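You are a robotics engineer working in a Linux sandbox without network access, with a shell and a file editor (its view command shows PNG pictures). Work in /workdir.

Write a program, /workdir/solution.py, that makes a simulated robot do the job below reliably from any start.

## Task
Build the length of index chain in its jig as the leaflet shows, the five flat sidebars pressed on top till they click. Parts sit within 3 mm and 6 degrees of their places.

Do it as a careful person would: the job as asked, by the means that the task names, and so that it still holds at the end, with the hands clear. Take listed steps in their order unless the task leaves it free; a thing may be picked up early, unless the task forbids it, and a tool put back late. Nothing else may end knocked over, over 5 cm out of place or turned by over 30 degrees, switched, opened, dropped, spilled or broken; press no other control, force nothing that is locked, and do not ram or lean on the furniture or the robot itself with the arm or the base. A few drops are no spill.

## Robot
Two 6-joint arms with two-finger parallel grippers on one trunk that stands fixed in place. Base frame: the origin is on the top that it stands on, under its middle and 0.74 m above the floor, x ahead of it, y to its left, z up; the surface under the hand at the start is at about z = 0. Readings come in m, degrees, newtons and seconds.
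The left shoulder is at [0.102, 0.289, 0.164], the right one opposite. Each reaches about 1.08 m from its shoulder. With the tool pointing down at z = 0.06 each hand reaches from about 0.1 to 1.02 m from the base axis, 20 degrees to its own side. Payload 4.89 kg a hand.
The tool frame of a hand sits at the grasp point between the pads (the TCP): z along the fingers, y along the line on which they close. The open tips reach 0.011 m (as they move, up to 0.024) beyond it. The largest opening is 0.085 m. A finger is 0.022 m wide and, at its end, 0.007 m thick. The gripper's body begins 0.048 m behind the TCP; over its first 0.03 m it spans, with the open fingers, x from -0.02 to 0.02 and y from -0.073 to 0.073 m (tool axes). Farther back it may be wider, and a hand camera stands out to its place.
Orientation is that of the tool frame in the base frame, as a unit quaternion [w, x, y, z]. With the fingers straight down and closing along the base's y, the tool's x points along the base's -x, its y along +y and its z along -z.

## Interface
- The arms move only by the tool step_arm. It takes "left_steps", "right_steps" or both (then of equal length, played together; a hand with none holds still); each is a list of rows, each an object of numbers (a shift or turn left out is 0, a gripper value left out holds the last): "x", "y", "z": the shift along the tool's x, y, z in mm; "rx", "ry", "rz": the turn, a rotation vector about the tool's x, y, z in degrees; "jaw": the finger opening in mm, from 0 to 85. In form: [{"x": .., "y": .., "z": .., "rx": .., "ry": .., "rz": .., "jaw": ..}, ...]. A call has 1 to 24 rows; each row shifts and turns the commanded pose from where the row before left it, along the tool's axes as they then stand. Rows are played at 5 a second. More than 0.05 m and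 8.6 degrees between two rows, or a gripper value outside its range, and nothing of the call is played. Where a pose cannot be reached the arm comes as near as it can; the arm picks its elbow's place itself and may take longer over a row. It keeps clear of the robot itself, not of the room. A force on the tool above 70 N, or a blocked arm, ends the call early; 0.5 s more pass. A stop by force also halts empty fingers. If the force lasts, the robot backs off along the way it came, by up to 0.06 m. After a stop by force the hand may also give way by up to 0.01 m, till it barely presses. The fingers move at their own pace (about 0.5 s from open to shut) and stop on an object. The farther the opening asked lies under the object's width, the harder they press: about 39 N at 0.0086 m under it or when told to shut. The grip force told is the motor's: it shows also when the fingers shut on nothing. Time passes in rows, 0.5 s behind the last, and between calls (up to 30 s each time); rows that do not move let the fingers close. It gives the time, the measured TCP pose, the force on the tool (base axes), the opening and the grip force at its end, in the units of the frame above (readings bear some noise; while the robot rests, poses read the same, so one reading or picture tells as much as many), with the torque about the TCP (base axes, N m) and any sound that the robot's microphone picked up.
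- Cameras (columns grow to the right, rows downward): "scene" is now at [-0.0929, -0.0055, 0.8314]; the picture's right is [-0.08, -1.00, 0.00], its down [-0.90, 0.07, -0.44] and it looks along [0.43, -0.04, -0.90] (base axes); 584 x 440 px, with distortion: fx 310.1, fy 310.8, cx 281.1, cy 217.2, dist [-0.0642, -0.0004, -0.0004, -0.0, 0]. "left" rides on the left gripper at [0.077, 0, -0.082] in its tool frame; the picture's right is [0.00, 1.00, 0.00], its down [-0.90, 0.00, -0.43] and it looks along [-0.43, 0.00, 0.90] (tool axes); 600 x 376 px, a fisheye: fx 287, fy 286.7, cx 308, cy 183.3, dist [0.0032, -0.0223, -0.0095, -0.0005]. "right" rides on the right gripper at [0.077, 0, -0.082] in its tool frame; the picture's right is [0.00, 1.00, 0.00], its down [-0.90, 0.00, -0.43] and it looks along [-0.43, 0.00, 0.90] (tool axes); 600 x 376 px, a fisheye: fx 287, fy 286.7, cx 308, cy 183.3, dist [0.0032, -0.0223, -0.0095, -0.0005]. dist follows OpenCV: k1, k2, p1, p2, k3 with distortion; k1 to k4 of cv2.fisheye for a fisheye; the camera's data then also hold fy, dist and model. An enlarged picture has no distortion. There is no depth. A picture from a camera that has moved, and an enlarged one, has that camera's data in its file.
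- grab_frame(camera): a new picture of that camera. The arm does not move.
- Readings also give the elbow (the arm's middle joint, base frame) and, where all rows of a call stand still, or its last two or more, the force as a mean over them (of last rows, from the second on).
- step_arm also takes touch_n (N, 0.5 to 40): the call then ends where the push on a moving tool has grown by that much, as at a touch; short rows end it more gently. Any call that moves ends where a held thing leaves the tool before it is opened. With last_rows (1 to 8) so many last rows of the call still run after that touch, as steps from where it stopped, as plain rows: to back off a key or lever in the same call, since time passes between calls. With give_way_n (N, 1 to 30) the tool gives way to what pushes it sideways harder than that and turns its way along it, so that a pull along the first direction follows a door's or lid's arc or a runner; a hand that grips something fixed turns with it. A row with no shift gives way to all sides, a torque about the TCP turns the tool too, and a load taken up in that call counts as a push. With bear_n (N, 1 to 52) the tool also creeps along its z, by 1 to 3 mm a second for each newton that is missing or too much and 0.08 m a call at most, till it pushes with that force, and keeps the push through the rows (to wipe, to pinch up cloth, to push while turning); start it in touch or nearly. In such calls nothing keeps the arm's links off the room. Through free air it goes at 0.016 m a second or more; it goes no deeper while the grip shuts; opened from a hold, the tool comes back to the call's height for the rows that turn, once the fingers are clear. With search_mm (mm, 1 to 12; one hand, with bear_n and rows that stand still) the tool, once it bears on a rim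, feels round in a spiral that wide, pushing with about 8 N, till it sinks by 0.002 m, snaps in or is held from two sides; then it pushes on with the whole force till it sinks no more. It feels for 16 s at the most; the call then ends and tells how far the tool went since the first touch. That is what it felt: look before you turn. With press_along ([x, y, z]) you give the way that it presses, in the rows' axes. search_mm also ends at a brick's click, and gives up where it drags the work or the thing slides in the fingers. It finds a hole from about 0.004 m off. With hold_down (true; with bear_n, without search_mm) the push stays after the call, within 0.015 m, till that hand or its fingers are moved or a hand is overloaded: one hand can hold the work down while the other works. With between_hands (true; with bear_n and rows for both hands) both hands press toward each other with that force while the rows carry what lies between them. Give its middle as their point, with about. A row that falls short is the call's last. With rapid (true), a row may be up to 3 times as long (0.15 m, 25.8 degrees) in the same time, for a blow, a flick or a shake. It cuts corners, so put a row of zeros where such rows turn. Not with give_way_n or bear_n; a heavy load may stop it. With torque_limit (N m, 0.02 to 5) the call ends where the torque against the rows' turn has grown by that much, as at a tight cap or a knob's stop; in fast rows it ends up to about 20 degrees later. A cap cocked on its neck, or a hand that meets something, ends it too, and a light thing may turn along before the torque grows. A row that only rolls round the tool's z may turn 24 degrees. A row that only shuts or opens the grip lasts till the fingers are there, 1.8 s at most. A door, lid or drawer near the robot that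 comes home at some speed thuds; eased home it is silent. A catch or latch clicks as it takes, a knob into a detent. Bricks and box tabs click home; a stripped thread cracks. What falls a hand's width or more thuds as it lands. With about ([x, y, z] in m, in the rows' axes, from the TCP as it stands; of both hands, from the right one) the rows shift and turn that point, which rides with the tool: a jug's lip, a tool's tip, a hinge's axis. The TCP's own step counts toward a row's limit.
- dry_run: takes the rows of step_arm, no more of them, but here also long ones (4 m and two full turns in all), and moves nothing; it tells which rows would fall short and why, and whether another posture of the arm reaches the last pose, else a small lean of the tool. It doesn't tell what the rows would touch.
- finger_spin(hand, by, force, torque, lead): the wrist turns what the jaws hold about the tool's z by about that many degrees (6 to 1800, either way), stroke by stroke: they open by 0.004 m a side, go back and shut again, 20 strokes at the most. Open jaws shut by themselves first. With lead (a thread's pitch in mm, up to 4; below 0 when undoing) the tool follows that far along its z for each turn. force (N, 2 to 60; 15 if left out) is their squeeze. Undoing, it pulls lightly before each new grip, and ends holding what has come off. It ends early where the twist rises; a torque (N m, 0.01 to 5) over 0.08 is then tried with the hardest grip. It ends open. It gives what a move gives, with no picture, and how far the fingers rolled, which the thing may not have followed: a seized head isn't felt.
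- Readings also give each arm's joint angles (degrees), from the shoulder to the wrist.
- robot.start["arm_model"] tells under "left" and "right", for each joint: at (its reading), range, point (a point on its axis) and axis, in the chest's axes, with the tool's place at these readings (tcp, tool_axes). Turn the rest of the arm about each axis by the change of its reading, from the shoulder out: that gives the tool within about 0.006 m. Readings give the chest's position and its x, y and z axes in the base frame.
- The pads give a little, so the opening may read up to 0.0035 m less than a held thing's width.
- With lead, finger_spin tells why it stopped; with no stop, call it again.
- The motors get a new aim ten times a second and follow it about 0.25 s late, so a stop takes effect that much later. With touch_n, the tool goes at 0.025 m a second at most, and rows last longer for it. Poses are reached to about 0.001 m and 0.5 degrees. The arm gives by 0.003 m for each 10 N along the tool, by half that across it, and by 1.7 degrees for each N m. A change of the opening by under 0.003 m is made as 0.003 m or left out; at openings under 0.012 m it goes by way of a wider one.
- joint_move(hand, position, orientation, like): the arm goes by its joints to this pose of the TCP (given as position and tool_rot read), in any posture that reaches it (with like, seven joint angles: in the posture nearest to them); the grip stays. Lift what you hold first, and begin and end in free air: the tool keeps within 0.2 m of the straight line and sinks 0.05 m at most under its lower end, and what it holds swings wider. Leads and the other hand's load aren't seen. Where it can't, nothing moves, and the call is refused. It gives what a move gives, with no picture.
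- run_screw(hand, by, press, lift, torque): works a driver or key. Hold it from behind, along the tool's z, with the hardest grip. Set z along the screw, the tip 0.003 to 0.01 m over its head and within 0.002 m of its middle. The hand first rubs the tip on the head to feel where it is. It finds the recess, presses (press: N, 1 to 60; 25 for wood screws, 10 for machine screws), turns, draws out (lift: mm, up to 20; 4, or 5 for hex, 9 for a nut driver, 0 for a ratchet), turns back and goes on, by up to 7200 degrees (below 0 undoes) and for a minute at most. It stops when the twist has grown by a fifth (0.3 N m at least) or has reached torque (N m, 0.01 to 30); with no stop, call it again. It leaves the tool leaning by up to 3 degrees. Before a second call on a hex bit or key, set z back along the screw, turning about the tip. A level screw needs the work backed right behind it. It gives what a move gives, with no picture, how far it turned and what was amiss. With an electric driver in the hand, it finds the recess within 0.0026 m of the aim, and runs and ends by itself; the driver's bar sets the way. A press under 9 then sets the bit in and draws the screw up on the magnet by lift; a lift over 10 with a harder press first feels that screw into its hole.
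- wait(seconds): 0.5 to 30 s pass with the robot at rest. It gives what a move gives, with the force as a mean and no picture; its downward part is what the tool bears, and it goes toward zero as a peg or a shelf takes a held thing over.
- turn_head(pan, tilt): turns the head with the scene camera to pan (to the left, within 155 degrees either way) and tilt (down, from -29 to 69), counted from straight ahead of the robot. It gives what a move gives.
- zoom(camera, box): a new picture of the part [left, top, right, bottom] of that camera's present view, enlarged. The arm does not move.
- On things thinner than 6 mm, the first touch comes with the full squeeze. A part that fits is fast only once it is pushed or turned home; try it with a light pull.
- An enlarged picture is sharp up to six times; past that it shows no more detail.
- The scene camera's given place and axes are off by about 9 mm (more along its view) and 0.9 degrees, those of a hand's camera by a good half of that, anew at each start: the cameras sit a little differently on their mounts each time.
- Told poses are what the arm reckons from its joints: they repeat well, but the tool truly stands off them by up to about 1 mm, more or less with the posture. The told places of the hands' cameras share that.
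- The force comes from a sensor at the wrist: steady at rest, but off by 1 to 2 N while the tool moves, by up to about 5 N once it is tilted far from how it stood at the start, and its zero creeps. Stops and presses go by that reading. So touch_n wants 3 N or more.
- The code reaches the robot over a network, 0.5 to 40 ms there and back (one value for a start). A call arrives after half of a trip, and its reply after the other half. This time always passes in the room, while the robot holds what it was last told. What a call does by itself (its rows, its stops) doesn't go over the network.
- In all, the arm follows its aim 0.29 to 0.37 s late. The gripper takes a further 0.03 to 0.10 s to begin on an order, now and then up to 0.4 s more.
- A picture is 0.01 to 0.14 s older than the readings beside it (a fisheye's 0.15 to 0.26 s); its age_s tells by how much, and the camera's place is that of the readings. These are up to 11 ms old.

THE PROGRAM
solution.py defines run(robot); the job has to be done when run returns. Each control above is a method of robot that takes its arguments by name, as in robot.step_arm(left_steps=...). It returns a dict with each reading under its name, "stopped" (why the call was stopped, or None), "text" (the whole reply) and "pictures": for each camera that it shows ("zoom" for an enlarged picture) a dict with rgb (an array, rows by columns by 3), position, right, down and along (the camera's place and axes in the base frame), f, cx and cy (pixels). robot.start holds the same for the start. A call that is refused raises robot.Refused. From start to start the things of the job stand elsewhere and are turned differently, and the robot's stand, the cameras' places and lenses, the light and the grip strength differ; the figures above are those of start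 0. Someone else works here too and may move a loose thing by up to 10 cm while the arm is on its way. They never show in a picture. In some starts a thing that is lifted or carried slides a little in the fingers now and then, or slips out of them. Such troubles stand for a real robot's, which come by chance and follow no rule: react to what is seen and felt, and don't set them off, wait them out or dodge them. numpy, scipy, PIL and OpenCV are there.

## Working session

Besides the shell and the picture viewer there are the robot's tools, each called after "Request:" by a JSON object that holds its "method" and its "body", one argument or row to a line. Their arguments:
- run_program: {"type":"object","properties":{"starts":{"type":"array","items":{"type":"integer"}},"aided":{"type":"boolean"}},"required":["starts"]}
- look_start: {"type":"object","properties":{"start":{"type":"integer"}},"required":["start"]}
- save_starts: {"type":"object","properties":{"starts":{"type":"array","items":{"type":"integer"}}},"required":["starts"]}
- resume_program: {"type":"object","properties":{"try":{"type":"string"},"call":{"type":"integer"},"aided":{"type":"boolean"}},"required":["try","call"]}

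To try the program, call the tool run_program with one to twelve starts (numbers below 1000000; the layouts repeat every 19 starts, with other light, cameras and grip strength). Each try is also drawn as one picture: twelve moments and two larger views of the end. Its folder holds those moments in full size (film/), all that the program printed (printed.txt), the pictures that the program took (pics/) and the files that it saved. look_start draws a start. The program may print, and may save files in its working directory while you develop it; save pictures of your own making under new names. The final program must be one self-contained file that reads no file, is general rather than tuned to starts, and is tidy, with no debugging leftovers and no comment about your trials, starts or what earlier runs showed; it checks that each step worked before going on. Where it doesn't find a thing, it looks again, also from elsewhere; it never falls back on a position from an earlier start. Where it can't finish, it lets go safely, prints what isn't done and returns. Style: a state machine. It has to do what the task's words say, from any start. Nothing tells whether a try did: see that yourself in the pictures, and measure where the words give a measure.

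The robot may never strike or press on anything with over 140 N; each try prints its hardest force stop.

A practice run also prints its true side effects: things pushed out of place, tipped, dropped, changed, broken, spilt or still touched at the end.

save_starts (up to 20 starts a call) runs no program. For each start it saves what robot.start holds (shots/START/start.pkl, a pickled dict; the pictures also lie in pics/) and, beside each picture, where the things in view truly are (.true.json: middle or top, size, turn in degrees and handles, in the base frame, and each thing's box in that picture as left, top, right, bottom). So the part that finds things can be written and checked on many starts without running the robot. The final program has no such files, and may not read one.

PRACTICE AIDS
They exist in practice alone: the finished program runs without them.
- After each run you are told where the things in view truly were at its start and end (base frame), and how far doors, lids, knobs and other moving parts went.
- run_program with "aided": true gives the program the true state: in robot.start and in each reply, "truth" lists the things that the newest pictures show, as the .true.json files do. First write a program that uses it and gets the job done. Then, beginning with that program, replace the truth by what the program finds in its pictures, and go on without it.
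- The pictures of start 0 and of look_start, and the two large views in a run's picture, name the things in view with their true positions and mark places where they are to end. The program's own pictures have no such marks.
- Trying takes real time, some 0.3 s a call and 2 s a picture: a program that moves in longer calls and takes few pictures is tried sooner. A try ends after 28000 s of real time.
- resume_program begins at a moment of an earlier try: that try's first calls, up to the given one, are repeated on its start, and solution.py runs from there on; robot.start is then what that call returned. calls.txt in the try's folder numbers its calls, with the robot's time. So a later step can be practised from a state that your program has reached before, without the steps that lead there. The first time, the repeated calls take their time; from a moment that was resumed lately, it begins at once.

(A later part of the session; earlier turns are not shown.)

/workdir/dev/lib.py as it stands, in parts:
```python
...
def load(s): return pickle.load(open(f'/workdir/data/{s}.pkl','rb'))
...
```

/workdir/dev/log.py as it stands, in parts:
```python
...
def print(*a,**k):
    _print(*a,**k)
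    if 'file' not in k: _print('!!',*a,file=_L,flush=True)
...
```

Request:
{"method": "run_program", "body": {
  "starts": [27,37,22,23],
  "aided": true
}}

```text
start 27: the program ran to its end; ended at 1694 s after 1378 calls; force stops 0; side effects: none; picture: runs/019_start27/film.png
truly, at the start (base frame, m): pin link middle [0.528, 0.264, 0.022], turned -145.0 degrees; bushed sidebar middle [0.494, -0.061, 0.014], turned 48.0 degrees; chain roller middle [0.368, 0.342, 0.009], turned 174.0 degrees; chain roller middle [0.361, 0.243, 0.009], turned -23.0 degrees; bushed sidebar middle [0.467, -0.281, 0.014], turned -103.0 degrees; chain roller middle [0.216, 0.016, 0.009], turned -87.0 degrees; chain roller middle [0.036, 0.135, 0.009], turned -177.0 degrees; bushed sidebar middle [0.403, -0.162, 0.014], turned 80.0 degrees; chain roller middle [0.422, 0.043, 0.009], turned -90.0 degrees; chain roller middle [0.103, 0.044, 0.009], turned -131.0 degrees; inner sidebar middle [0.201, -0.444, 0.016], turned -94.0 degrees; inner sidebar middle [0.261, -0.448, 0.016], turned -94.0 degrees; inner sidebar middle [0.32, -0.453, 0.016], turned -94.0 degrees; outer sidebar middle [0.38, -0.457, 0.016], turned -94.0 degrees; outer sidebar middle [0.44, -0.462, 0.016], turned -94.0 degrees; parts bin middle [0.724, 0.27, 0.038], turned -94.0 degrees
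truly, at the end (base frame, m): pin link middle [0.34, -0.184, 0.034], turned 89.0 degrees; bushed sidebar middle [0.34, -0.247, 0.031], turned -90.0 degrees; chain roller middle [0.34, -0.278, 0.031], turned 39.0 degrees; chain roller middle [0.339, -0.215, 0.031], turned -113.0 degrees; bushed sidebar middle [0.341, 0.007, 0.031], turned -89.0 degrees; chain roller middle [0.341, -0.025, 0.031], turned -158.0 degrees; chain roller middle [0.34, -0.152, 0.031], turned 146.0 degrees; bushed sidebar middle [0.341, -0.12, 0.031], turned 89.0 degrees; chain roller middle [0.34, 0.038, 0.031], turned -159.0 degrees; chain roller middle [0.341, -0.088, 0.031], turned -162.0 degrees; inner sidebar middle [0.341, -0.12, 0.043], turned 89.0 degrees; inner sidebar middle [0.341, 0.007, 0.043], turned -90.0 degrees; inner sidebar middle [0.34, -0.247, 0.043], turned 90.0 degrees; outer sidebar middle [0.392, -0.457, 0.029], turned -100.0 degrees; outer sidebar middle [0.341, -0.056, 0.048], turned 90.0 degrees; sidebar rest middle [0.326, -0.455, 0.007], turned -94.0 degrees
GRASP: dropped on purpose
GRASP: dropped on purpose
GRASP: dropped on purpose
GRASP: dropped on purpose
GRASP: dropped on purpose
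GRASP: dropped on purpose
INSPECT: the outer sidebar is not where it was seen
INSPECT: the outer sidebar is not where it was seen
GRASP: dropped on purpose
INSPECT: the outer sidebar is not where it was seen
INSPECT: the outer sidebar is not where it was seen
INSPECT: the outer sidebar is not where it was seen
INSPECT: the outer sidebar is not where it was seen
No outer sidebar is to be found within reach
Not done: the outer sidebar on joints (3, 4)

start 37: the program ran to its end; ended at 966 s after 522 calls; force stops 0; side effects: bush plate on the floor; picture: runs/019_start37/film.png
truly, at the start (base frame, m): pin link middle [0.044, 0.63, 0.022], turned -75.0 degrees; bushed sidebar middle [-0.038, 0.306, 0.014], turned -125.0 degrees; chain roller middle [0.056, 0.283, 0.009], turned 52.0 degrees; chain roller middle [0.174, 0.636, 0.009], turned -1.0 degrees; bushed sidebar middle [0.116, -0.023, 0.014], turned 143.0 degrees; chain roller middle [0.14, 0.155, 0.009], turned 176.0 degrees; chain roller middle [0.317, 0.489, 0.009], turned -2.0 degrees; bushed sidebar middle [0.349, -0.052, 0.014], turned -1.0 degrees; chain roller middle [0.352, 0.323, 0.009], turned 91.0 degrees; chain roller middle [0.349, 0.414, 0.009], turned 43.0 degrees; inner sidebar middle [0.08, -0.203, 0.016], turned -78.0 degrees; inner sidebar middle [0.139, -0.191, 0.016], turned -78.0 degrees; inner sidebar middle [0.198, -0.178, 0.016], turned -78.0 degrees; outer sidebar middle [0.256, -0.166, 0.016], turned -78.0 degrees; outer sidebar middle [0.315, -0.153, 0.016], turned -78.0 degrees; chain leaflet middle [0.576, 0.117, 0.133], turned -93.0 degrees
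truly, at the end (base frame, m): pin link middle [0.24, 0.117, 0.034], turned 90.0 degrees; chain roller middle [0.056, 0.283, 0.009], turned 52.0 degrees; bushed sidebar middle [0.24, 0.18, 0.031], turned 90.0 degrees; chain roller middle [0.14, 0.155, 0.009], turned 176.0 degrees; chain roller middle [0.317, 0.489, 0.009], turned -2.0 degrees; bushed sidebar middle [0.24, 0.053, 0.031], turned -90.0 degrees; chain roller middle [0.352, 0.323, 0.009], turned 91.0 degrees; chain roller middle [0.349, 0.414, 0.009], turned 43.0 degrees; inner sidebar middle [0.08, -0.203, 0.016], turned -78.0 degrees; inner sidebar middle [0.139, -0.191, 0.016], turned -78.0 degrees; inner sidebar middle [0.198, -0.178, 0.016], turned -78.0 degrees; outer sidebar middle [0.256, -0.166, 0.016], turned -78.0 degrees; outer sidebar middle [0.315, -0.153, 0.016], turned -78.0 degrees
GRASP: dropped on purpose
No bushed sidebar is to be found within reach
Not done: the bushed sidebar on joints (0, 1)
Not done: the roller on joints (0,)
Not done: the roller on joints (1,)
Not done: the roller on joints (2,)
Not done: the roller on joints (3,)
Not done: the roller on joints (4,)
Not done: the roller on joints (5,)
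Not done: the inner sidebar on joints (0, 1)
Not done: the inner sidebar on joints (4, 5)
Not done: the inner sidebar on joints (2, 3)
Not done: the outer sidebar on joints (1, 2)
Not done: the outer sidebar on joints (3, 4)

start 22: the program ran to its end; ended at 1028 s after 597 calls; force stops 0; side effects: none; picture: runs/019_start22/film.png
truly, at the start (base frame, m): pin link middle [0.37, 0.036, 0.022], turned 75.0 degrees; bushed sidebar middle [0.118, 0.012, 0.014], turned 47.0 degrees; chain roller middle [0.417, 0.372, 0.009], turned 78.0 degrees; chain roller middle [0.297, 0.236, 0.009], turned 156.0 degrees; bushed sidebar middle [0.168, -0.152, 0.014], turned 87.0 degrees; chain roller middle [-0.002, 0.126, 0.009], turned -20.0 degrees; chain roller middle [0.375, 0.266, 0.009], turned 112.0 degrees; bushed sidebar middle [0.401, -0.191, 0.014], turned -53.0 degrees; chain roller middle [0.473, 0.238, 0.009], turned 122.0 degrees; chain roller middle [0.425, 0.168, 0.009], turned -66.0 degrees; inner sidebar middle [0.274, -0.411, 0.016], turned -93.0 degrees; inner sidebar middle [0.334, -0.414, 0.016], turned -93.0 degrees; inner sidebar middle [0.393, -0.417, 0.016], turned -93.0 degrees; outer sidebar middle [0.453, -0.421, 0.016], turned -93.0 degrees; outer sidebar middle [0.513, -0.424, 0.016], turned -93.0 degrees; chain leaflet middle [0.63, 0.023, 0.133], turned -87.0 degrees
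truly, at the end (base frame, m): pin link middle [0.29, -0.134, 0.034], turned 89.0 degrees; bushed sidebar middle [0.289, -0.197, 0.031], turned 90.0 degrees; chain roller middle [0.417, 0.372, 0.009], turned 78.0 degrees; chain roller middle [0.297, 0.236, 0.009], turned 156.0 degrees; bushed sidebar middle [0.29, 0.057, 0.031], turned 90.0 degrees; chain roller middle [-0.002, 0.126, 0.009], turned -20.0 degrees; chain roller middle [0.375, 0.266, 0.009], turned 112.0 degrees; bushed sidebar middle [0.313, -0.28, 0.018], turned -124.0 degrees; chain roller middle [0.473, 0.238, 0.009], turned 122.0 degrees; chain roller middle [0.425, 0.168, 0.009], turned -66.0 degrees; inner sidebar middle [0.274, -0.411, 0.016], turned -93.0 degrees; inner sidebar middle [0.334, -0.414, 0.016], turned -93.0 degrees; inner sidebar middle [0.393, -0.417, 0.016], turned -93.0 degrees; outer sidebar middle [0.453, -0.421, 0.016], turned -93.0 degrees; outer sidebar middle [0.513, -0.424, 0.016], turned -93.0 degrees; sidebar rest middle [0.393, -0.417, 0.007], turned -93.0 degrees
GRASP: dropped on purpose
INSPECT: the upturned bushed sidebar is not where it was seen
INSPECT: the upturned bushed sidebar is not where it was seen
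INSPECT: the upturned bushed sidebar is not where it was seen
INSPECT: the bushed sidebar is not where it was seen
GRASP: dropped on purpose
No bushed sidebar is to be found within reach
Not done: the bushed sidebar on joints (2, 3)
Not done: the roller on joints (0,)
Not done: the roller on joints (1,)
Not done: the roller on joints (2,)
Not done: the roller on joints (3,)
Not done: the roller on joints (4,)
Not done: the roller on joints (5,)
Not done: the inner sidebar on joints (0, 1)
Not done: the inner sidebar on joints (4, 5)
Not done: the inner sidebar on joints (2, 3)
Not done: the outer sidebar on joints (1, 2)
Not done: the outer sidebar on joints (3, 4)

start 23: the program ran to its end; ended at 1614 s after 1114 calls; force stops 0; side effects: none; picture: runs/019_start23/film.png
truly, at the start (base frame, m): pin link middle [0.307, 0.354, 0.022], turned 111.0 degrees; bushed sidebar middle [0.444, -0.224, 0.014], turned 168.0 degrees; chain roller middle [0.21, 0.144, 0.009], turned -157.0 degrees; chain roller middle [0.468, 0.222, 0.009], turned -156.0 degrees; bushed sidebar middle [0.408, -0.124, 0.014], turned 172.0 degrees; chain roller middle [0.107, 0.179, 0.009], turned -148.0 degrees; chain roller middle [0.205, 0.313, 0.009], turned 66.0 degrees; bushed sidebar middle [0.196, -0.305, 0.014], turned -129.0 degrees; chain roller middle [0.194, 0.222, 0.009], turned 17.0 degrees; chain roller middle [0.361, 0.176, 0.009], turned 49.0 degrees; inner sidebar middle [0.328, -0.38, 0.016], turned -81.0 degrees; inner sidebar middle [0.387, -0.371, 0.016], turned -81.0 degrees; inner sidebar middle [0.446, -0.362, 0.016], turned -81.0 degrees; outer sidebar middle [0.506, -0.353, 0.016], turned -81.0 degrees; outer sidebar middle [0.565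, -0.344, 0.016], turned -81.0 degrees; chain leaflet middle [0.625, -0.06, 0.133], turned -93.0 degrees
truly, at the end (base frame, m): pin link middle [0.29, -0.133, 0.034], turned -89.0 degrees; bushed sidebar middle [0.29, 0.057, 0.031], turned -90.0 degrees; chain roller middle [0.29, 0.089, 0.031], turned 59.0 degrees; chain roller middle [0.29, 0.026, 0.031], turned 134.0 degrees; bushed sidebar middle [0.29, -0.197, 0.031], turned -91.0 degrees; chain roller middle [0.29, -0.038, 0.031], turned -128.0 degrees; chain roller middle [0.29, -0.165, 0.031], turned -120.0 degrees; bushed sidebar middle [0.29, -0.07, 0.031], turned -90.0 degrees; chain roller middle [0.29, -0.101, 0.031], turned 46.0 degrees; chain roller middle [0.29, -0.228, 0.031], turned -165.0 degrees; inner sidebar middle [0.29, -0.07, 0.043], turned 89.0 degrees; inner sidebar middle [0.29, 0.057, 0.043], turned 90.0 degrees; inner sidebar middle [0.29, -0.197, 0.043], turned 89.0 degrees; outer sidebar middle [0.515, -0.32, 0.013], turned -96.0 degrees; outer sidebar middle [0.29, -0.006, 0.048], turned -90.0 degrees; sidebar rest middle [0.448, -0.363, 0.007], turned -82.0 degrees
GRASP: stopped in row 4 (left hand): the held thing left the tool; the commanded pose is now the measured one
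CARRY: stopped in row 8 (left hand): the held thing left the tool; the commanded pose is now the measured one
INSPECT: the pin link is not where it was seen
INSPECT: the pin link is not where it was seen
GRASP: dropped on purpose
GRASP: dropped on purpose
GRASP: dropped on purpose
INSPECT: the toppled roller is not where it was seen
INSPECT: the roller is not where it was seen
GRASP: dropped on purpose
GRASP: dropped on purpose
GRASP: dropped on purpose
INSPECT: the outer sidebar is not where it was seen
INSPECT: the outer sidebar is not where it was seen
INSPECT: the outer sidebar is not where it was seen
INSPECT: the outer sidebar is not where it was seen
INSPECT: the outer sidebar is not where it was seen
INSPECT: the outer sidebar is not where it was seen
INSPECT: the outer sidebar is not where it was seen
INSPECT: the outer sidebar is not where it was seen
INSPECT: the outer sidebar is not where it was seen
INSPECT: the outer sidebar is not where it was seen
INSPECT: the outer sidebar is not where it was seen
INSPECT: the outer sidebar is not where it was seen
INSPECT: the outer sidebar is not where it was seen
INSPECT: the outer sidebar is not where it was seen
INSPECT: the outer sidebar is not where it was seen
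INSPECT: the outer sidebar is not where it was seen
INSPECT: the outer sidebar is not where it was seen
INSPECT: the outer sidebar is not where it was seen
INSPECT: the outer sidebar is not where it was seen
INSPECT: the outer sidebar is not where it was seen
INSPECT: the outer sidebar is not where it was seen
Not done: the outer sidebar on joints (3, 4)
```

```bash
cd /workdir && cat > dev/drops.py <<'E'
import sys,re,pickle,numpy as np
np.set_printoptions(precision=0,suppress=True,linewidth=200)
run=sys.argv[1]; lim=int(sys.argv[2]) if len(sys.argv)>2 else 12
L=open(f'/workdir/runs/{run}/log.txt').read().split('\n')
on=0
for l in L:
    if 'INJECT' in l or 'left the tool' in l and l.startswith('!!') or l.startswith('DRAG') and not on: on=lim; print('--')
    if l.startswith('VERIFY') and on: on=0; print('   -> placed')
    if on and (l.startswith(('   INJECT','   strays','!!','DRAG','   dragged','SET_DOWN','   clues [[')) or l.startswith('   grip') and ('True' in l or 'topp' in l or 'upt' in l)) and 'on purpose' not in l:
        l=re.sub(r'(\d)\.\d+',lambda m:m.group(0) if m.group(1)=='0' and 'strays' in l else m.group(1),l); l=re.sub(r' +',' ',l)
        print(l[:210]); on-=1
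E
for s in 27 37 22 23; do echo ==== $s; python3 dev/drops.py 019_start$s 7; done
```

```text
==== 27
--
 INJECT here True pin link [514 247 99 26 -4 -13]
 strays 82 pin link [518 244] 8 s [(0.97, 'pin lin', [521, 239, 1, 28, 0, 0]), (0.67, 'pin lin', [511, 236, 16, 27, 10, 0]), (0.44, 'pin lin', [518, 244, 4, 39, 0, 0]), (0.34, 'toppled', [518, 261, -12, 209, 9,
   -> placed
--
 INJECT here True bushed sidebar [ 462 -264 99 -96 1 7]
 strays 125 bushed sidebar [ 465 -264 ] 13 s [(0.82, 'bushed ', [466, -269, -1, 105, 0, 0]), (0.77, 'upturne', [461, -264, -14, 287, 8, -5]), (0.77, 'upturne', [461, -264, -14, 107, -8, 5]), (0.63, 'bushed ', [
   -> placed
--
DRAG call 177 t=274 left
 dragged to [ 422 -161 0 80 0. 0. ]
   -> placed
--
 INJECT topple True roller [421 43 135. -39 0. 67]
 strays 223 roller [435 59] 4 s [(1, 'roller', [439, 61, -6, -44, -10, 1]), (0.9, 'roller', [431, 66, 8, -42, 8, -5]), (0.64, 'roller', [439, 69, 15, -42, -6, 21]), (0.55, 'roller', [425, 72, 35, -44, 19, 0])]
   -> placed
--
 INJECT topple False roller [368 342 135. 19 0. -71]
 strays 352 roller [368 342] 4 s [(0.99, 'roller', [366, 346, -5, 2, -10, 0]), (0.73, 'roller', [370, 343, 4, 2, -29, -8]), (0.66, 'roller', [363, 350, 4, 0, -6, 17]), (0.42, 'roller', [353, 353, 35, 4, 2, 28])
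   -> placed
--
 INJECT here True inner sidebar [ 306 -446 110 -84 0 -0]
 strays 451 inner sidebar [ 306 -445] 9 s [(1, 'inner s', [309, -446, 13, 96, 1, -13]), (0.74, 'inner s', [308, -445, 15, 91, 22, 0]), (0.57, 'inner s', [304, -447, 14, 104, -2, 3]), (0.51, 'inner s', [317, -45
   -> placed
--
 INJECT here True inner sidebar [ 252 -119 100 -99 0 -0]
 strays 623 inner sidebar [ 252 -119 ] 6 s [(1, 'inner s', [251, -120, 1, 81, -1, 1]), (0.6, 'inner s', [330, -114, 59, 81, 15, -30]), (0.58, 'inner s', [253, -124, -5, 73, 30, -15]), (0.52, 'inner s', [328, -1
   -> placed
--
 INJECT here True outer sidebar [ 379 -458. 111 -100 3 5]
   -> placed
==== 37
--
 INJECT topple True bushed sidebar [-37 306 135. 54 0. 60]
 strays 173 bushed sidebar [-54 318] 8 s [(0.23, 'bushed ', [2, 369, 58, 43, 24, 32]), (0.21, 'bushed ', [7, 301, 56, 120, -7, 18]), (0.18, 'upturne', [14, 335, 19, 108, -8, 5]), (0.18, 'upturne', [14, 335, 19,
 clues [[243, 210], [330, 308], [539, 699], [627, 495], [558, 502], [518, 598]]
 strays 191 bushed sidebar [243 210. ] 12 s [(0.53, 'upturne', [242, 180, -11, 267, 8, 1]), (0.53, 'upturne', [242, 180, -11, 87, -8, -1]), (0.53, 'toppled', [224, 181, -6, 270, -6, 7]), (0.44, 'bushed ', [245,
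 strays 195 bushed sidebar [330. 308] 10 s [(0.33, 'toppled', [359, 368, -1, 96, -2, 4]), (0.32, 'upturne', [347, 367, 29, 98, -14, -14]), (0.32, 'upturne', [347, 367, 29, 278, 14, 14]), (0.28, 'bushed ', [345,
 strays 206 bushed sidebar [538 699] 11 s [(0.57, 'toppled', [560, 766, -12, 203, -14, -2]), (0.54, 'upturne', [615, 716, -13, 187, -8, 12]), (0.52, 'upturne', [615, 716, -13, 7, 8, -12]), (0.4, 'bushed ', [603
 strays 210 bushed sidebar [627 495] 9 s [(0.43, 'upturne', [699, 513, -3, 357, 11, 15]), (0.43, 'upturne', [699, 513, -3, 177, -11, -15]), (0.31, 'toppled', [703, 510, -1, 340, 4, 12]), (0.28, 'bushed ', [696,
==== 22
--
 INJECT topple False bushed sidebar [ 168 -151 135. -92 0. 68]
 strays 102 bushed sidebar [ 168 -152] 10 s [(0.71, 'upturne', [164, -147, -12, 269, 8, -5]), (0.71, 'upturne', [164, -147, -12, 89, -8, 5]), (0.69, 'bushed ', [167, -152, 2, 88, -3, 1]), (0.52, 'bushed ', [168
 grip left upturned bushed sidebar [ 163 -147. -12 269 8 -4] 0 0 0 False room 41
!! INSPECT: the upturned bushed sidebar is not where it was seen
 strays 112 bushed sidebar [ 163 -147. ] 13 s [(0.73, 'upturne', [164, -147, -12, 269, 9, -4]), (0.73, 'upturne', [164, -147, -12, 89, -9, 4]), (0.66, 'bushed ', [168, -152, 2, 87, 0, 1]), (0.53, 'bushed ', [16
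 grip left upturned bushed sidebar [ 164 -146 -12 269 8 -3] 0 0 0 False room 41
!! INSPECT: the upturned bushed sidebar is not where it was seen
--
 INJECT topple True bushed sidebar [ 376 -275 135. -52 0. 62]
 strays 186 bushed sidebar [ 393 -263] 8 s [(0.39, 'upturne', [314, -268, -14, 57, -11, 22]), (0.39, 'upturne', [314, -268, -14, 237, 11, -22]), (0.26, 'bushed ', [322, -281, 0, 57, -14, -24]), (0.26, 'bushed '
   -> placed
==== 23
--
!! GRASP: stopped in row 4 (left hand): the held thing left the tool; the commanded pose is now the measured one
 strays 79 pin link [306 354] 7 s [(0.89, 'pin lin', [310, 354, 1, 113, 0, 0]), (0.54, 'pin lin', [299, 358, 32, 114, -1, 0]), (0.5, 'pin lin', [302, 351, 13, 105, 1, 0]), (0.5, 'pin lin', [300, 354, 17, 124, 0
--
!! CARRY: stopped in row 8 (left hand): the held thing left the tool; the commanded pose is now the measured one
!! INSPECT: the pin link is not where it was seen
 strays 103 pin link [515 148] 8 s [(0.47, 'toppled', [574, 101, 0, 242, -4, -20]), (0.47, 'pin lin', [549, 111, 43, 66, -3, 0]), (0.46, 'pin lin', [557, 110, 27, 66, -3, 0]), (0.45, 'pin lin', [565, 87, 39, 49
 clues [[-85, 418], [325, 279], [602, 258], [676, 252]]
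 strays 175 pin link [-84 417] 8 s [(0.26, 'toppled', [-97, 489, -11, 270, -1, 4]), (0.23, 'pin lin', [-17, 398, 44, 64, -28, 32]), (0.22, 'toppled', [-99, 420, -12, 270, 8, 0]), (0.12, 'pin lin', [-9, 409, 13,
 strays 179 pin link [325 279] 7 s [(0.67, 'pin lin', [327, 261, 7, 156, 17, 44]), (0.66, 'toppled', [330, 265, -1, 339, -2, -7]), (0.63, 'pin lin', [327, 260, 12, 157, 13, 44]), (0.48, 'toppled', [325, 260, 6,
!! INSPECT: the pin link is not where it was seen
--
 INJECT jig True roller [293 -52 108. -46 -2 -3]
 strays 350 roller [293 -53 ] 4 s [(0.96, 'toppled', [302, -71, 23, 312, -12, -2]), (0.9, 'toppled', [301, -70, 25, 132, 9, 3]), (0.48, 'roller', [297, -49, 7, -48, -37, -6]), (0.44, 'roller', [297, -102, -10, 
   -> placed
--
 INJECT here True roller [116 179 99 77 -0 -8 ]
 strays 439 roller [120.41 179] 4 s [(0.98, 'roller', [115, 186, -1, 86, -1, 0]), (0.96, 'roller', [193, 221, 2, 88, 0, 2]), (0.55, 'roller', [107, 179, 34, 83, -6, 29]), (0.43, 'roller', [183, 205, 36, 84, 9, 
   -> placed
--
 INJECT here True roller [207 303 99 59 3 0]
 strays 500 roller [206 302] 4 s [(0.98, 'roller', [221, 322, -1, 88, -1, 0]), (0.78, 'roller', [223, 329, -10, 86, -14, -3]), (0.5, 'roller', [215, 323, 7, 84, -7, 18]), (0.44, 'toppled', [218, 316, -11, 161, 
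   -> placed
--
 INJECT here True roller [378 7 99 27 4 20]
 strays 557 roller [372 14] 4 s [(0.79, 'toppled', [367, 31, -6, 214, 10, 0]), (0.69, 'toppled', [362, 27, -1, 35, 2, 1]), (0.69, 'roller', [292, 33, 33, 42, -24, 21]), (0.57, 'roller', [295, 19, 41, 39, -4, -1
 grip right toppled roller [367 30 -5 214 9 -0] 180 0 0 False room 18
SET_DOWN call 568 t=765 right
 strays 582 roller [160. -40.] 4 s [(0.96, 'roller', [188, -57, -6, 39, -12, -5]), (0.71, 'roller', [188, -51, 4, 43, -32, 5]), (0.45, 'roller', [168, -61, 34, 41, 10, 18]), (0.29, 'toppled', [184, -57, -10, 20
   -> placed
--
 INJECT here True inner sidebar [ 322 -373 110 -100 -5 14]
   -> placed
--
 INJECT here True outer sidebar [ 511 -339 109 -77 15 -6]
   -> placed
```

```bash
cd /workdir && python3 - <<'E'
import pickle,numpy as np
log=pickle.load(open('runs/019_start23/rec.pkl','rb'))
for i in range(88,101):
    n,k,r=log[i]
    print(i,n,len(k.get('left_steps',[])),r.get('time_s'),r.get('left_position'),r.get('left_opening'),(r.get('stopped') or '')[:30],r.get('heard'))
for i in (179,):
    print([t for t in log[i][2]['truth'] if 'pin' in str(t)][:1])
E
grep -n 'strays' runs/019_start27/log.txt | tail -n +7 | cut -c1-250 | head -5;  grep -n 'strays' runs/019_start23/log.txt | grep outer | cut -c1-250 | head -3; grep 'strays' runs/019_start22/log.txt | cut -c1-200 | tail -n +7 | head -4
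```

```text
88 step_arm 2 148.2 [0.3099, 0.3552, 0.0679] 0.0421  None
89 step_arm 15 151.6 [0.3099, 0.3556, 0.0221] 0.0421 stopped in row 15 (left hand): None
90 step_arm 1 152.4 [0.3095, 0.3555, 0.0231] 0.0421  None
91 step_arm 1 154.0 [0.3094, 0.3553, 0.0234] 0.0299  None
92 step_arm 4 155.4 [0.3092, 0.3554, 0.1001] 0.0299  None
93 dry_run 14 None None None  None
94 step_arm 15 157.7 [0.3275, 0.0558, 0.0991] 0.0 stopped in row 8 (left hand):  None
95 step_arm 1 158.8 [0.3271, 0.0555, 0.0989] 0.0421  None
96 dry_run 10 None None None  None
97 step_arm 11 161.6 [0.5153, 0.1485, 0.1002] 0.0421  None
98 grab_frame 0 None None None  None
99 zoom 0 None None None  None
100 dry_run 6 None None None  None
[{'name': 'pin link', 'centre': [0.335, 0.28, 0.01], 'size': [0.094, 0.03, 0.043], 'yaw': 159.0, 'tilt': 106, 'foot_top_z': [-0.01, 0.03]}]
384:   strays 717 outer sidebar [ 334.97 -694.67] 5 s [(0.41, 'outer s', [333, -766, 26, 13, -10, 39]), (0.38, 'outer s', [358, -763, 39, -3, 6, 37]), (0.38, 'outer s', [316, -763, 38, -3, 6, 37]), (0.37, 'outer s', [356, -766, 31, 175, -11, -35])]
391:   strays 748 outer sidebar [689.12 203.09] 5 s [(0.4, 'outer s', [765, 218, -2, -3, 11, 40]), (0.37, 'outer s', [755, 210, 38, -4, -3, -41]), (0.35, 'outer s', [761, 216, 6, 178, -15, -35]), (0.35, 'outer s', [709, 218, -11, 173, 20, 34])]
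394:   strays 752 outer sidebar [635.78 395.19] 5 s [(0.43, 'outer s', [713, 418, 35, 9, 29, -24]), (0.35, 'outer s', [635, 409, -5, 97, -12, 29]), (0.33, 'outer s', [705, 433, 44, 158, -21, 12]), (0.31, 'outer s', [692, 429, 49, 162, -1, 26])]
397:   strays 756 outer sidebar [623.44 319.32] 6 s [(0.39, 'outer s', [625, 384, 36, 89, 9, 27]), (0.34, 'outer s', [665, 340, 44, 169, -15, -37]), (0.31, 'outer s', [679, 338, 6, 155, 33, -12]), (0.3, 'outer s', [681, 335, 4, 20, 6, -35])]
436:   strays 763 outer sidebar [ 514.  -318.5] 6 s [(0.56, 'outer s', [513, -319, 27, 92, -20, -33]), (0.34, 'outer s', [527, -346, 10, 38, -19, 29]), (0.33, 'outer s', [489, -345, 56, 9, -2, 17]), (0.23, 'outer s', [520, -315, 41, 10, -11, -12])]
453:   strays 777 outer sidebar [ 727. -551.] 5 s [(0.22, 'outer s', [797, -530, -12, 104, -28, 38]), (0.2, 'outer s', [797, -570, -12, 104, -28, 37]), (0.18, 'outer s', [795, -556, -7, 104, -27, 38]), (0.16, 'outer s', [783, -536, 24, 106, -23, 37])
474:   strays 804 outer sidebar [ 582. -407.] 5 s [(0.29, 'outer s', [547, -383, 14, 6, -25, -38]), (0.17, 'outer s', [587, -345, -8, 109, -20, 37]), (0.17, 'outer s', [572, -346, 44, 102, 23, -36]), (0.15, 'outer s', [524, -387, 35, -2, -3, -22])]
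   strays 283 bushed sidebar [-83.99 417.43] 12 s [(0.28, 'toppled', [-110, 419, 5, 270, 7, -20]), (0.26, 'toppled', [-94, 364, -6, 90, 4, -4]), (0.22, 'bushed ', [-11, 385, 6, 127, 9, 9]), (0.19, 'bu
   strays 287 bushed sidebar [ 292.   -165.25] 15 s [(0.85, 'upturne', [291, -196, -6, 91, -3, -3]), (0.85, 'upturne', [291, -196, -6, 271, 3, 3]), (0.68, 'bushed ', [288, -197, 21, 89, 5, 2]), (0.6, 
   strays 451 bushed sidebar [-82.93 420.03] 12 s [(0.27, 'toppled', [-101, 408, -4, 270, 10, -3]), (0.26, 'toppled', [-100, 389, -7, 270, 12, 0]), (0.19, 'bushed ', [-17, 426, 20, 47, 0, 36]), (0.18,
   strays 455 bushed sidebar [ 292.   -165.25] 15 s [(0.81, 'upturne', [291, -196, -6, 91, -5, -3]), (0.81, 'upturne', [291, -196, -6, 271, 5, 3]), (0.7, 'bushed ', [289, -198, 21, 89, 4, 2]), (0.54, 
```

```bash
cd /workdir && ls && ls runs && cat build.sh && wc -l src/*.py && cat src/a_head.py src/b_view.py
```

```text
build.sh
data
dev
old
pics
runs
shots
solution.py
src
start0
tmp
002_start2
003_start0
004_start0
005_start0
006_start0
007_start0
008_start0
009_start0
010_start0
011_start0
012_start0
012_start18
013_start0
013_start1
013_start2
013_start3
013_start4
013_start5
013_start6
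013_start7
013_start8
013_start9
014_start10
014_start11
014_start12
014_start13
014_start14
014_start15
014_start16
014_start17
014_start18
015_start0
016_start2
017_start0
017_start2
018_start20
018_start27
018_start30
018_start31
018_start33
018_start34
018_start35
018_start37
019_start22
019_start23
019_start27
019_start37
#!/bin/sh
# usage: build.sh [dev [P MODES]]
cd /workdir
cat src/[a-f]_*.py > solution.py
[ "$1" = dev ] && cat dev/log.py >> solution.py
[ -n "$2" ] && echo "_P,_MODES=$2,'$3'.split(',')" >> solution.py && cat dev/inject.py >> solution.py
python3 -c "import ast;ast.parse(open('solution.py').read())" && wc -l solution.py
  208 src/a_head.py
  135 src/b_view.py
  252 src/c_arm.py
  188 src/d_find.py
  124 src/e_bench.py
  583 src/f_job.py
 1490 total
"""Build the index chain in its jig.

Lengths are in mm, angles in degrees, forces in N. A pose is [x, y, z, yaw, pitch, roll] in
the base frame. A part's pose is that of the middle of its underside, with x along its length.
"""
import copy
import itertools
from dataclasses import dataclass
from enum import Enum, auto

import cv2
import numpy as np
from scipy import fft
from scipy.ndimage import binary_dilation, binary_erosion, gaussian_filter1d, maximum_filter
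from scipy.optimize import least_squares
from scipy.spatial.transform import Rotation

PITCH = 63.5
HALF = PITCH / 2
PLATE = 4.8             # thickness of all plates
RIM = 15.0              # half the width of all plates
BUSH = 28.7             # height of a bushed sidebar
PIN = 43.4              # height of a pin link
NEST = 12.0             # height of the jig's face
POST = 41.8             # height of the jig's two end posts
RAIL = 14.0             # height of the rails on which the flat sidebars wait

LOW, MIDDLE, HIGH = 100.0, 210.0, 335.0     # the heights at which a hand travels
MAST = (-25.0, 0.0)     # the foot of the head's mast


# ---------------------------------------------------------------- geometry

def wrap(angle, period=360.0):
    return (angle + period / 2) % period - period / 2


def heading(vector):
    return np.degrees(np.arctan2(vector[1], vector[0]))


def unit(angle):
    return np.array([np.cos(np.radians(angle)), np.sin(np.radians(angle))])


def turned(yaw, pitch=0.0, roll=0.0):
    return Rotation.from_euler("ZYX", [yaw, pitch, roll], degrees=True).as_matrix()


def tool_axes(pose):
    """Fingers down, closing across the yaw; the camera is on the side that the yaw points from."""
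    return turned(*pose[3:]) * [-1, 1, -1]


def placed(pose, points):
    return np.asarray(points, float) @ turned(*pose[3:]).T + pose[:3]


def local(pose, points):
    return (np.asarray(points, float) - pose[:3]) @ turned(*pose[3:])


def at(point, z, yaw=0.0, pitch=0.0, roll=0.0):
    return np.array([point[0], point[1], z, yaw, pitch, roll], float)


def raised(pose, z):
    return at(pose, z, *pose[3:])


def pose_of(place, axes):
    return np.append(place, Rotation.from_matrix(axes).as_euler("ZYX", degrees=True))


def compose(pose, offset):
    return pose_of(placed(pose, offset[:3]), turned(*pose[3:]) @ turned(*offset[3:]))


def inverse(pose):
    return pose_of(local(pose, np.zeros(3)), turned(*pose[3:]).T)


def backed(pose, z):
    """The pose reached by backing along the fingers to height z."""
    return compose(pose, at((0, 0), (z - pose[2]) / turned(*pose[3:])[2, 2]))


def gap(first, second):
    """The distance in plan."""
    return np.linalg.norm(np.asarray(first)[..., :2] - np.asarray(second)[..., :2], axis=-1)


# ---------------------------------------------------------------- shapes
# An outline is an array with one row for each sample: place (3), direction (3), and the sign of
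# the change in brightness to the right of that direction (0 where either may be met).

def arc(x, y, z, radius, count, span=(0, 360), sign=0):
    angles = np.radians(span[0] + (span[1] - span[0]) * (np.arange(count) + 0.5) / count)
    c, s, one = np.cos(angles), np.sin(angles), np.ones(count)
    return np.stack([x + radius * c, y + radius * s, z * one, -s, c, 0 * one, sign * one], 1)


def edge(start, end, count, sign=0):
    start, end = np.array(start, float), np.array(end, float)
    points = start + (np.arange(count)[:, None] + 0.5) / count * (end - start)
    way = np.append((end - start) / np.linalg.norm(end - start), sign)
    return np.hstack([points, np.tile(way, (count, 1))])


def stadium(x, z, radius, half=HALF, sign=0):
    return np.vstack([arc(x + half, 0, z, radius, 18, (-90, 90), sign),
                      edge((x + half, radius, z), (x - half, radius, z), 16, sign),
                      arc(x - half, 0, z, radius, 18, (90, 270), sign),
                      edge((x - half, -radius, z), (x + half, -radius, z), 16, sign)])


def rectangle(x, y, z, half_x, half_y, spacing):
    corners = [(x + i * half_x, y + j * half_y, z) for i, j in ((-1, -1), (1, -1), (1, 1), (-1, 1))]
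    counts = [max(2, int(2 * half / spacing)) for half in (half_x, half_y)]
    return np.vstack([edge(corners[i], corners[(i + 1) % 4], counts[i % 2]) for i in range(4)])


def moved(pose, outline):
    axes = turned(*pose[3:]).T
    return np.hstack([outline[:, :3] @ axes + pose[:3], outline[:, 3:6] @ axes, outline[:, 6:]])


def pair(outline, z):
    return np.vstack([moved(at((x, 0), z), outline) for x in (-HALF, HALF)])


def hole(radius):
    """Drawn clockwise, so that its wall, like that of a rim, faces to the right."""
    return arc(0, 0, 0, radius, 28) * [1, 1, 1, -1, -1, -1, 1]


def silhouette(outline, eye):
    """A plate's outline, along the lower edge of each wall that faces the eye."""
    facing = np.cross(outline[:, 3:6], eye - outline[:, :3])[:, 2] < 0
    return outline - np.outer(facing & (outline[:, 2] == PLATE), [0, 0, PLATE, 0, 0, 0, 0])


@dataclass(frozen=True, eq=False)
class Kind:
    name: str
    rim: np.ndarray
    marks: np.ndarray       # the pins, bushes or holes that tell it from the other kinds
    height: float
    width: float = 2 * RIM  # between the fingers
    half: float = HALF      # from the middle to each pin or hole
    hold: float = -3.0      # the height of the finger tips when they take it
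    upright: "Kind" = None  # of a part that has fallen over: what it is once it is righted

    @property
    def outline(self):
        return np.vstack([self.rim, self.marks])

    @property
    def radius(self):
        return max(self.width / 2, RIM)

    @property
    def flat(self):
        return self.height == PLATE


def on_its_side(kind, stud, tip, lean):
    """A part that rests on its plate's edge and its studs, which point along its y."""
    rim = np.vstack([stadium(0, z, RIM) for z in (0, PLATE)])
    marks = [edge((x, 0, 12), (x, 0, kind.height - 6), 8) for x in (-stud, stud)]
    marks = pair(np.vstack(marks + [arc(0, 0, kind.height, tip, 8, (180, 360))]), 0)
    lying = at((0, -4), 15.75, 0, 0, -90 - lean)
    return Kind(f"toppled {kind.name}", moved(lying, rim[rim[:, 1] < 0]), moved(lying, marks),
                2 * RIM, PLATE, hold=14.0, upright=kind)


def on_its_tread(kind):
    """A roller that has its axis along its y."""
    radius, depth = kind.width / 2, kind.height
    faces = np.vstack([arc(0, 0, z, radius, 24, (180, 360)) for z in (0, depth)])
    tread = np.vstack([edge((x, 0, 0), (x, 0, depth), 10) for x in (-radius, radius)])
    lying = at((0, -depth / 2), radius, 0, 0, -90)
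    return Kind(f"toppled {kind.name}", moved(lying, faces), moved(lying, tread), kind.width, depth, 5.0, 18.0, kind)


PIN_TOP = arc(0, 0, 0, 3.55, 28)
BUSH_TOP = np.vstack([arc(0, 0, 0, 5.0, 28, sign=1), arc(0, 0, 0, 6.1, 28)])

PIN_LINK = Kind("pin link", stadium(0, PLATE, 14.8), pair(PIN_TOP, PIN), PIN)
BUSHED = Kind("bushed sidebar", stadium(0, PLATE, RIM), pair(BUSH_TOP, BUSH), BUSH)
INNER = Kind("inner sidebar", stadium(0, PLATE, RIM), pair(hole(7.2), PLATE), PLATE)
OUTER = Kind("outer sidebar", stadium(0, PLATE, RIM), pair(hole(5.0), PLATE), PLATE)
ROLLER = Kind("roller", np.vstack([arc(0, 0, 18.15, 19.72, 72), arc(0, 0, 0.35, 19.84, 16, (130, 230))]),
              arc(0, 0, 18.25, 9.08, 40, sign=1), 18.4, 39.7, 0.0, 3.0)
UPTURNED = Kind("upturned bushed sidebar", stadium(0, BUSH, RIM), pair(hole(5.0), BUSH), BUSH, hold=18.0, upright=BUSHED)
FALLEN = (on_its_side(PIN_LINK, 4.75, 3.55, 15.4), on_its_side(BUSHED, 8.7, 6.1, 18.7), on_its_tread(ROLLER), UPTURNED)
LOOKALIKES = {PIN_LINK: (OUTER, BUSHED), BUSHED: (INNER, PIN_LINK), INNER: (OUTER,), OUTER: (INNER,), ROLLER: ()}
DARK = (PIN_LINK, OUTER)

# The jig's x runs from the lugged link, which is already in it, toward the empty nest.
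JOINTS = np.array([[(i - 2.5) * PITCH, 0.0] for i in range(6)])
JIG_MARKS = np.vstack(
    [stadium(PITCH + 0.2, NEST + 0.5, 14.35, 31.6, -1), stadium(PITCH + 0.2, NEST + 0.5, 12.55, 31.6, 1)]
    + [rectangle(x, y, NEST + 4.7, 8.1, 2.52, 3.2) for x in JOINTS[1:5, 0] for y in (-19.6, 19.6)]
    + [arc(x, 0, POST, 3.55, 24) for x in JOINTS[[0, 5], 0]])
JIG_RIM = rectangle(0, -7.15, NEST - 0.8, 185, 42, 12)
LEAFLET = np.vstack([edge((3, -211, 3), (3, 211, 3), 30), edge((154, -211, 263), (154, 211, 263), 14)]
                    + [edge((3, y, 3), (154, y, 263), 14) for y in (-211, 211)])


# ---------------------------------------------------------------- pictures

class View:
    """A picture, with the camera's place corrected by its mount (a shift and a turn, camera axes)."""

    def __init__(self, picture, mount, anchor=None):
        self.image = picture["rgb"].astype(np.float32)
        self.size = np.array(self.image.shape[1::-1])
        self.told = Rotation.from_matrix(
            np.column_stack([picture[k] for k in ("right", "down", "along")])).as_matrix()
        self.anchor = np.array(picture["position"]) * 1000 if anchor is None else anchor
        self.focal = np.array([picture["f"], picture.get("fy", picture["f"])])
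        self.centre = np.array([picture["cx"], picture["cy"]])
        self.lens, self.dist = picture.get("model"), picture.get("dist")
        self.remount(mount)

    def remount(self, mount):
        self.mount = mount
        self.place = self.anchor + self.told @ mount[:3]
        self.axes = self.told @ Rotation.from_rotvec(mount[3:], degrees=True).as_matrix()

    def within(self, pose):
        """The same view, with places counted in the frame of the pose."""
        view = copy.copy(self)
        view.anchor, view.told = local(pose, self.anchor), turned(*pose[3:]).T @ self.told
        view.remount(self.mount)
        return view

    def project(self, points):
        ray = (points - self.place) @ self.axes
        flat = ray[..., :2] / np.maximum(ray[..., 2:], 1e-3)
        radius = np.maximum(np.linalg.norm(flat, axis=-1, keepdims=True), 1e-9)
        if self.lens == "fisheye":
            angle = np.arctan(radius)
            bent = angle * np.polyval([*self.dist[::-1], 1], angle ** 2)
            flat = flat * np.where(angle < 1.1, bent / radius, 1.0)
        elif self.lens is not None:
            flat = flat * np.polyval([*self.dist[1::-1], 1], np.minimum(radius ** 2, 3.0))
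        return flat * self.focal + self.centre

    def shows(self, pixels, margin=0):
        return ((pixels > margin) & (pixels < self.size - 1 - margin)).all(-1)

    def sample(self, pixels, blend=cv2.INTER_LINEAR):
        return cv2.remap(self.image, np.clip(pixels, -9, 9999).astype(np.float32), None, blend)

    def normals(self, outline):
        pixels = self.project(outline[:, :3])
        along = self.project(outline[:, :3] + 0.1 * outline[:, 3:6]) - pixels
        along /= np.linalg.norm(along, axis=1, keepdims=True) + 1e-12
        return pixels, along, along[:, ::-1] * [-1, 1]

    def edges(self, outline, reach):
        """The edge nearest to each sample, within reach pixels: pixel, normal and weight."""
        pixels, along, normal = self.normals(outline)
        steps = np.arange(-reach - 3, reach + 3.01, 0.5)
        across = pixels[:, None] + steps[:, None] * normal[:, None]
        profile = np.mean([self.sample(across + k * along[:, None], cv2.INTER_CUBIC)
                           for k in (-1, 0, 1)], 0)
        slope = 2 * gaussian_filter1d(profile, 2.0, axis=1, order=1)
        sign = outline[:, 6:]
        strength = np.where(sign == 0, np.sqrt((slope ** 2).mean(2)), np.maximum(slope.mean(2) * sign, 0))
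        peak = np.zeros(strength.shape, bool)
        peak[:, 6:-6] = (strength[:, 6:-6] >= strength[:, 5:-7]) & (strength[:, 6:-6] > strength[:, 7:-5])
        merit = peak * np.sqrt(strength) * np.exp(-0.5 * (steps / (0.8 * reach)) ** 2)
        rows, best = np.arange(len(outline)), np.clip(merit.argmax(1), 1, len(steps) - 2)
        before, top, after = (strength[rows, best + k] for k in (-1, 0, 1))
        offset = steps[best] + np.clip(0.25 * (before - after) / np.minimum(before - 2 * top + after, -1e-6), -1, 1)
        found = (merit[rows, best] > 0) & (top > 1.0) & self.shows(pixels, reach + 4)
        return pixels + offset[:, None] * normal, normal, found * np.minimum(top / 6, 1)

    def misses(self, outline, edges):
        pixels, normal, weight = edges
        return ((self.project(outline[:, :3]) - pixels) * normal).sum(1) * weight

    def support(self, outline):
        """The share of the outline in view that lies on a clear edge."""
        pixels, normal, weight = self.edges(outline, 3.0)
        expected = self.project(outline[:, :3])
        on_edge = (weight > 0.3) & (np.abs(((expected - pixels) * normal).sum(1)) < 1.2)
        return on_edge.sum() / max(self.shows(expected, 7).sum(), 0.5 * len(outline))

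    def best_of(self, outline, poses, blur):
        """The pose at which the outline lies on the most edges that run its way."""
        smooth = cv2.GaussianBlur(self.image, (0, 0), blur)
        gx, gy = (cv2.Sobel(smooth, -1, *order) * blur / 8 for order in ((1, 0), (0, 1)))
        slopes = [gx * unit(a)[0] + gy * unit(a)[1] for a in np.arange(0, 180, 22.5)]
        maps = np.stack([np.sqrt((s ** 2).mean(2)) for s in slopes])
        maps = maps / (maps + 5.0)
        poses = np.asarray(poses, float)
        scores = np.zeros(len(poses))
        turns, group = np.unique(poses[:, 3:], axis=0, return_inverse=True)
        for index, turn in enumerate(turns):
            members = np.flatnonzero(group.ravel() == index)
            middle = poses[members, :3].mean(0)
            shape = moved(np.concatenate([middle, turn]), outline)
            ways = np.round(heading(self.normals(shape)[2].T) / 22.5).astype(int) % 8
            pixels = self.project(shape[:, :3] + (poses[members, :3] - middle)[:, None])
            column, row = np.moveaxis(np.clip(np.round(pixels), 0, self.size - 1).astype(int), -1, 0)
            scores[members] = (maps[ways, row, column] * self.shows(pixels)).sum(1)
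        return poses[scores.argmax()]


def adjust(start, spread, sightings, reaches=(6, 4, 2.5, 2.5)):
    """Fit numbers, known to within their spread, so that outlines fall on the pictures' edges.

    sightings(numbers) gives a list of (view, outline in the base frame).
    """
    start, spread = np.array(start, float), np.array(spread, float)
    scaled = np.zeros(len(start))
    for reach in reaches:
        edges = [view.edges(outline, reach) for view, outline in sightings(start + scaled * spread)]

        def errors(trial):
            misses = np.concatenate([view.misses(outline, found) for (view, outline), found
                                     in zip(sightings(start + trial * spread), edges)]) / (reach / 6)
            return np.append(np.sign(misses) * np.sqrt(np.log1p(misses ** 2)), 2 * trial)

        scaled = least_squares(errors, scaled, max_nfev=12).x
    return start + scaled * spread


def grid(pose, spans, steps):
    """All poses around one, in the given steps out to the given spans."""
    ranges = [np.arange(-int(span / step), int(span / step) + 1) * step for span, step in zip(spans, steps)]
    return pose + np.stack(np.meshgrid(*ranges, indexing="ij"), -1).reshape(-1, len(pose))


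def locate(view, outline, guess, spans):
    """The pose of an outline that lies within the spans of the guess, and its support."""
    rough = view.best_of(outline[::2], grid(guess, spans, (1, 1, 1.5, 2, 3, 3)), 2.5)
    pose = adjust(rough, np.clip(spans, 0.01, 3), lambda trial: [(view, moved(trial, outline))])
    return pose, view.support(moved(pose, outline))
```

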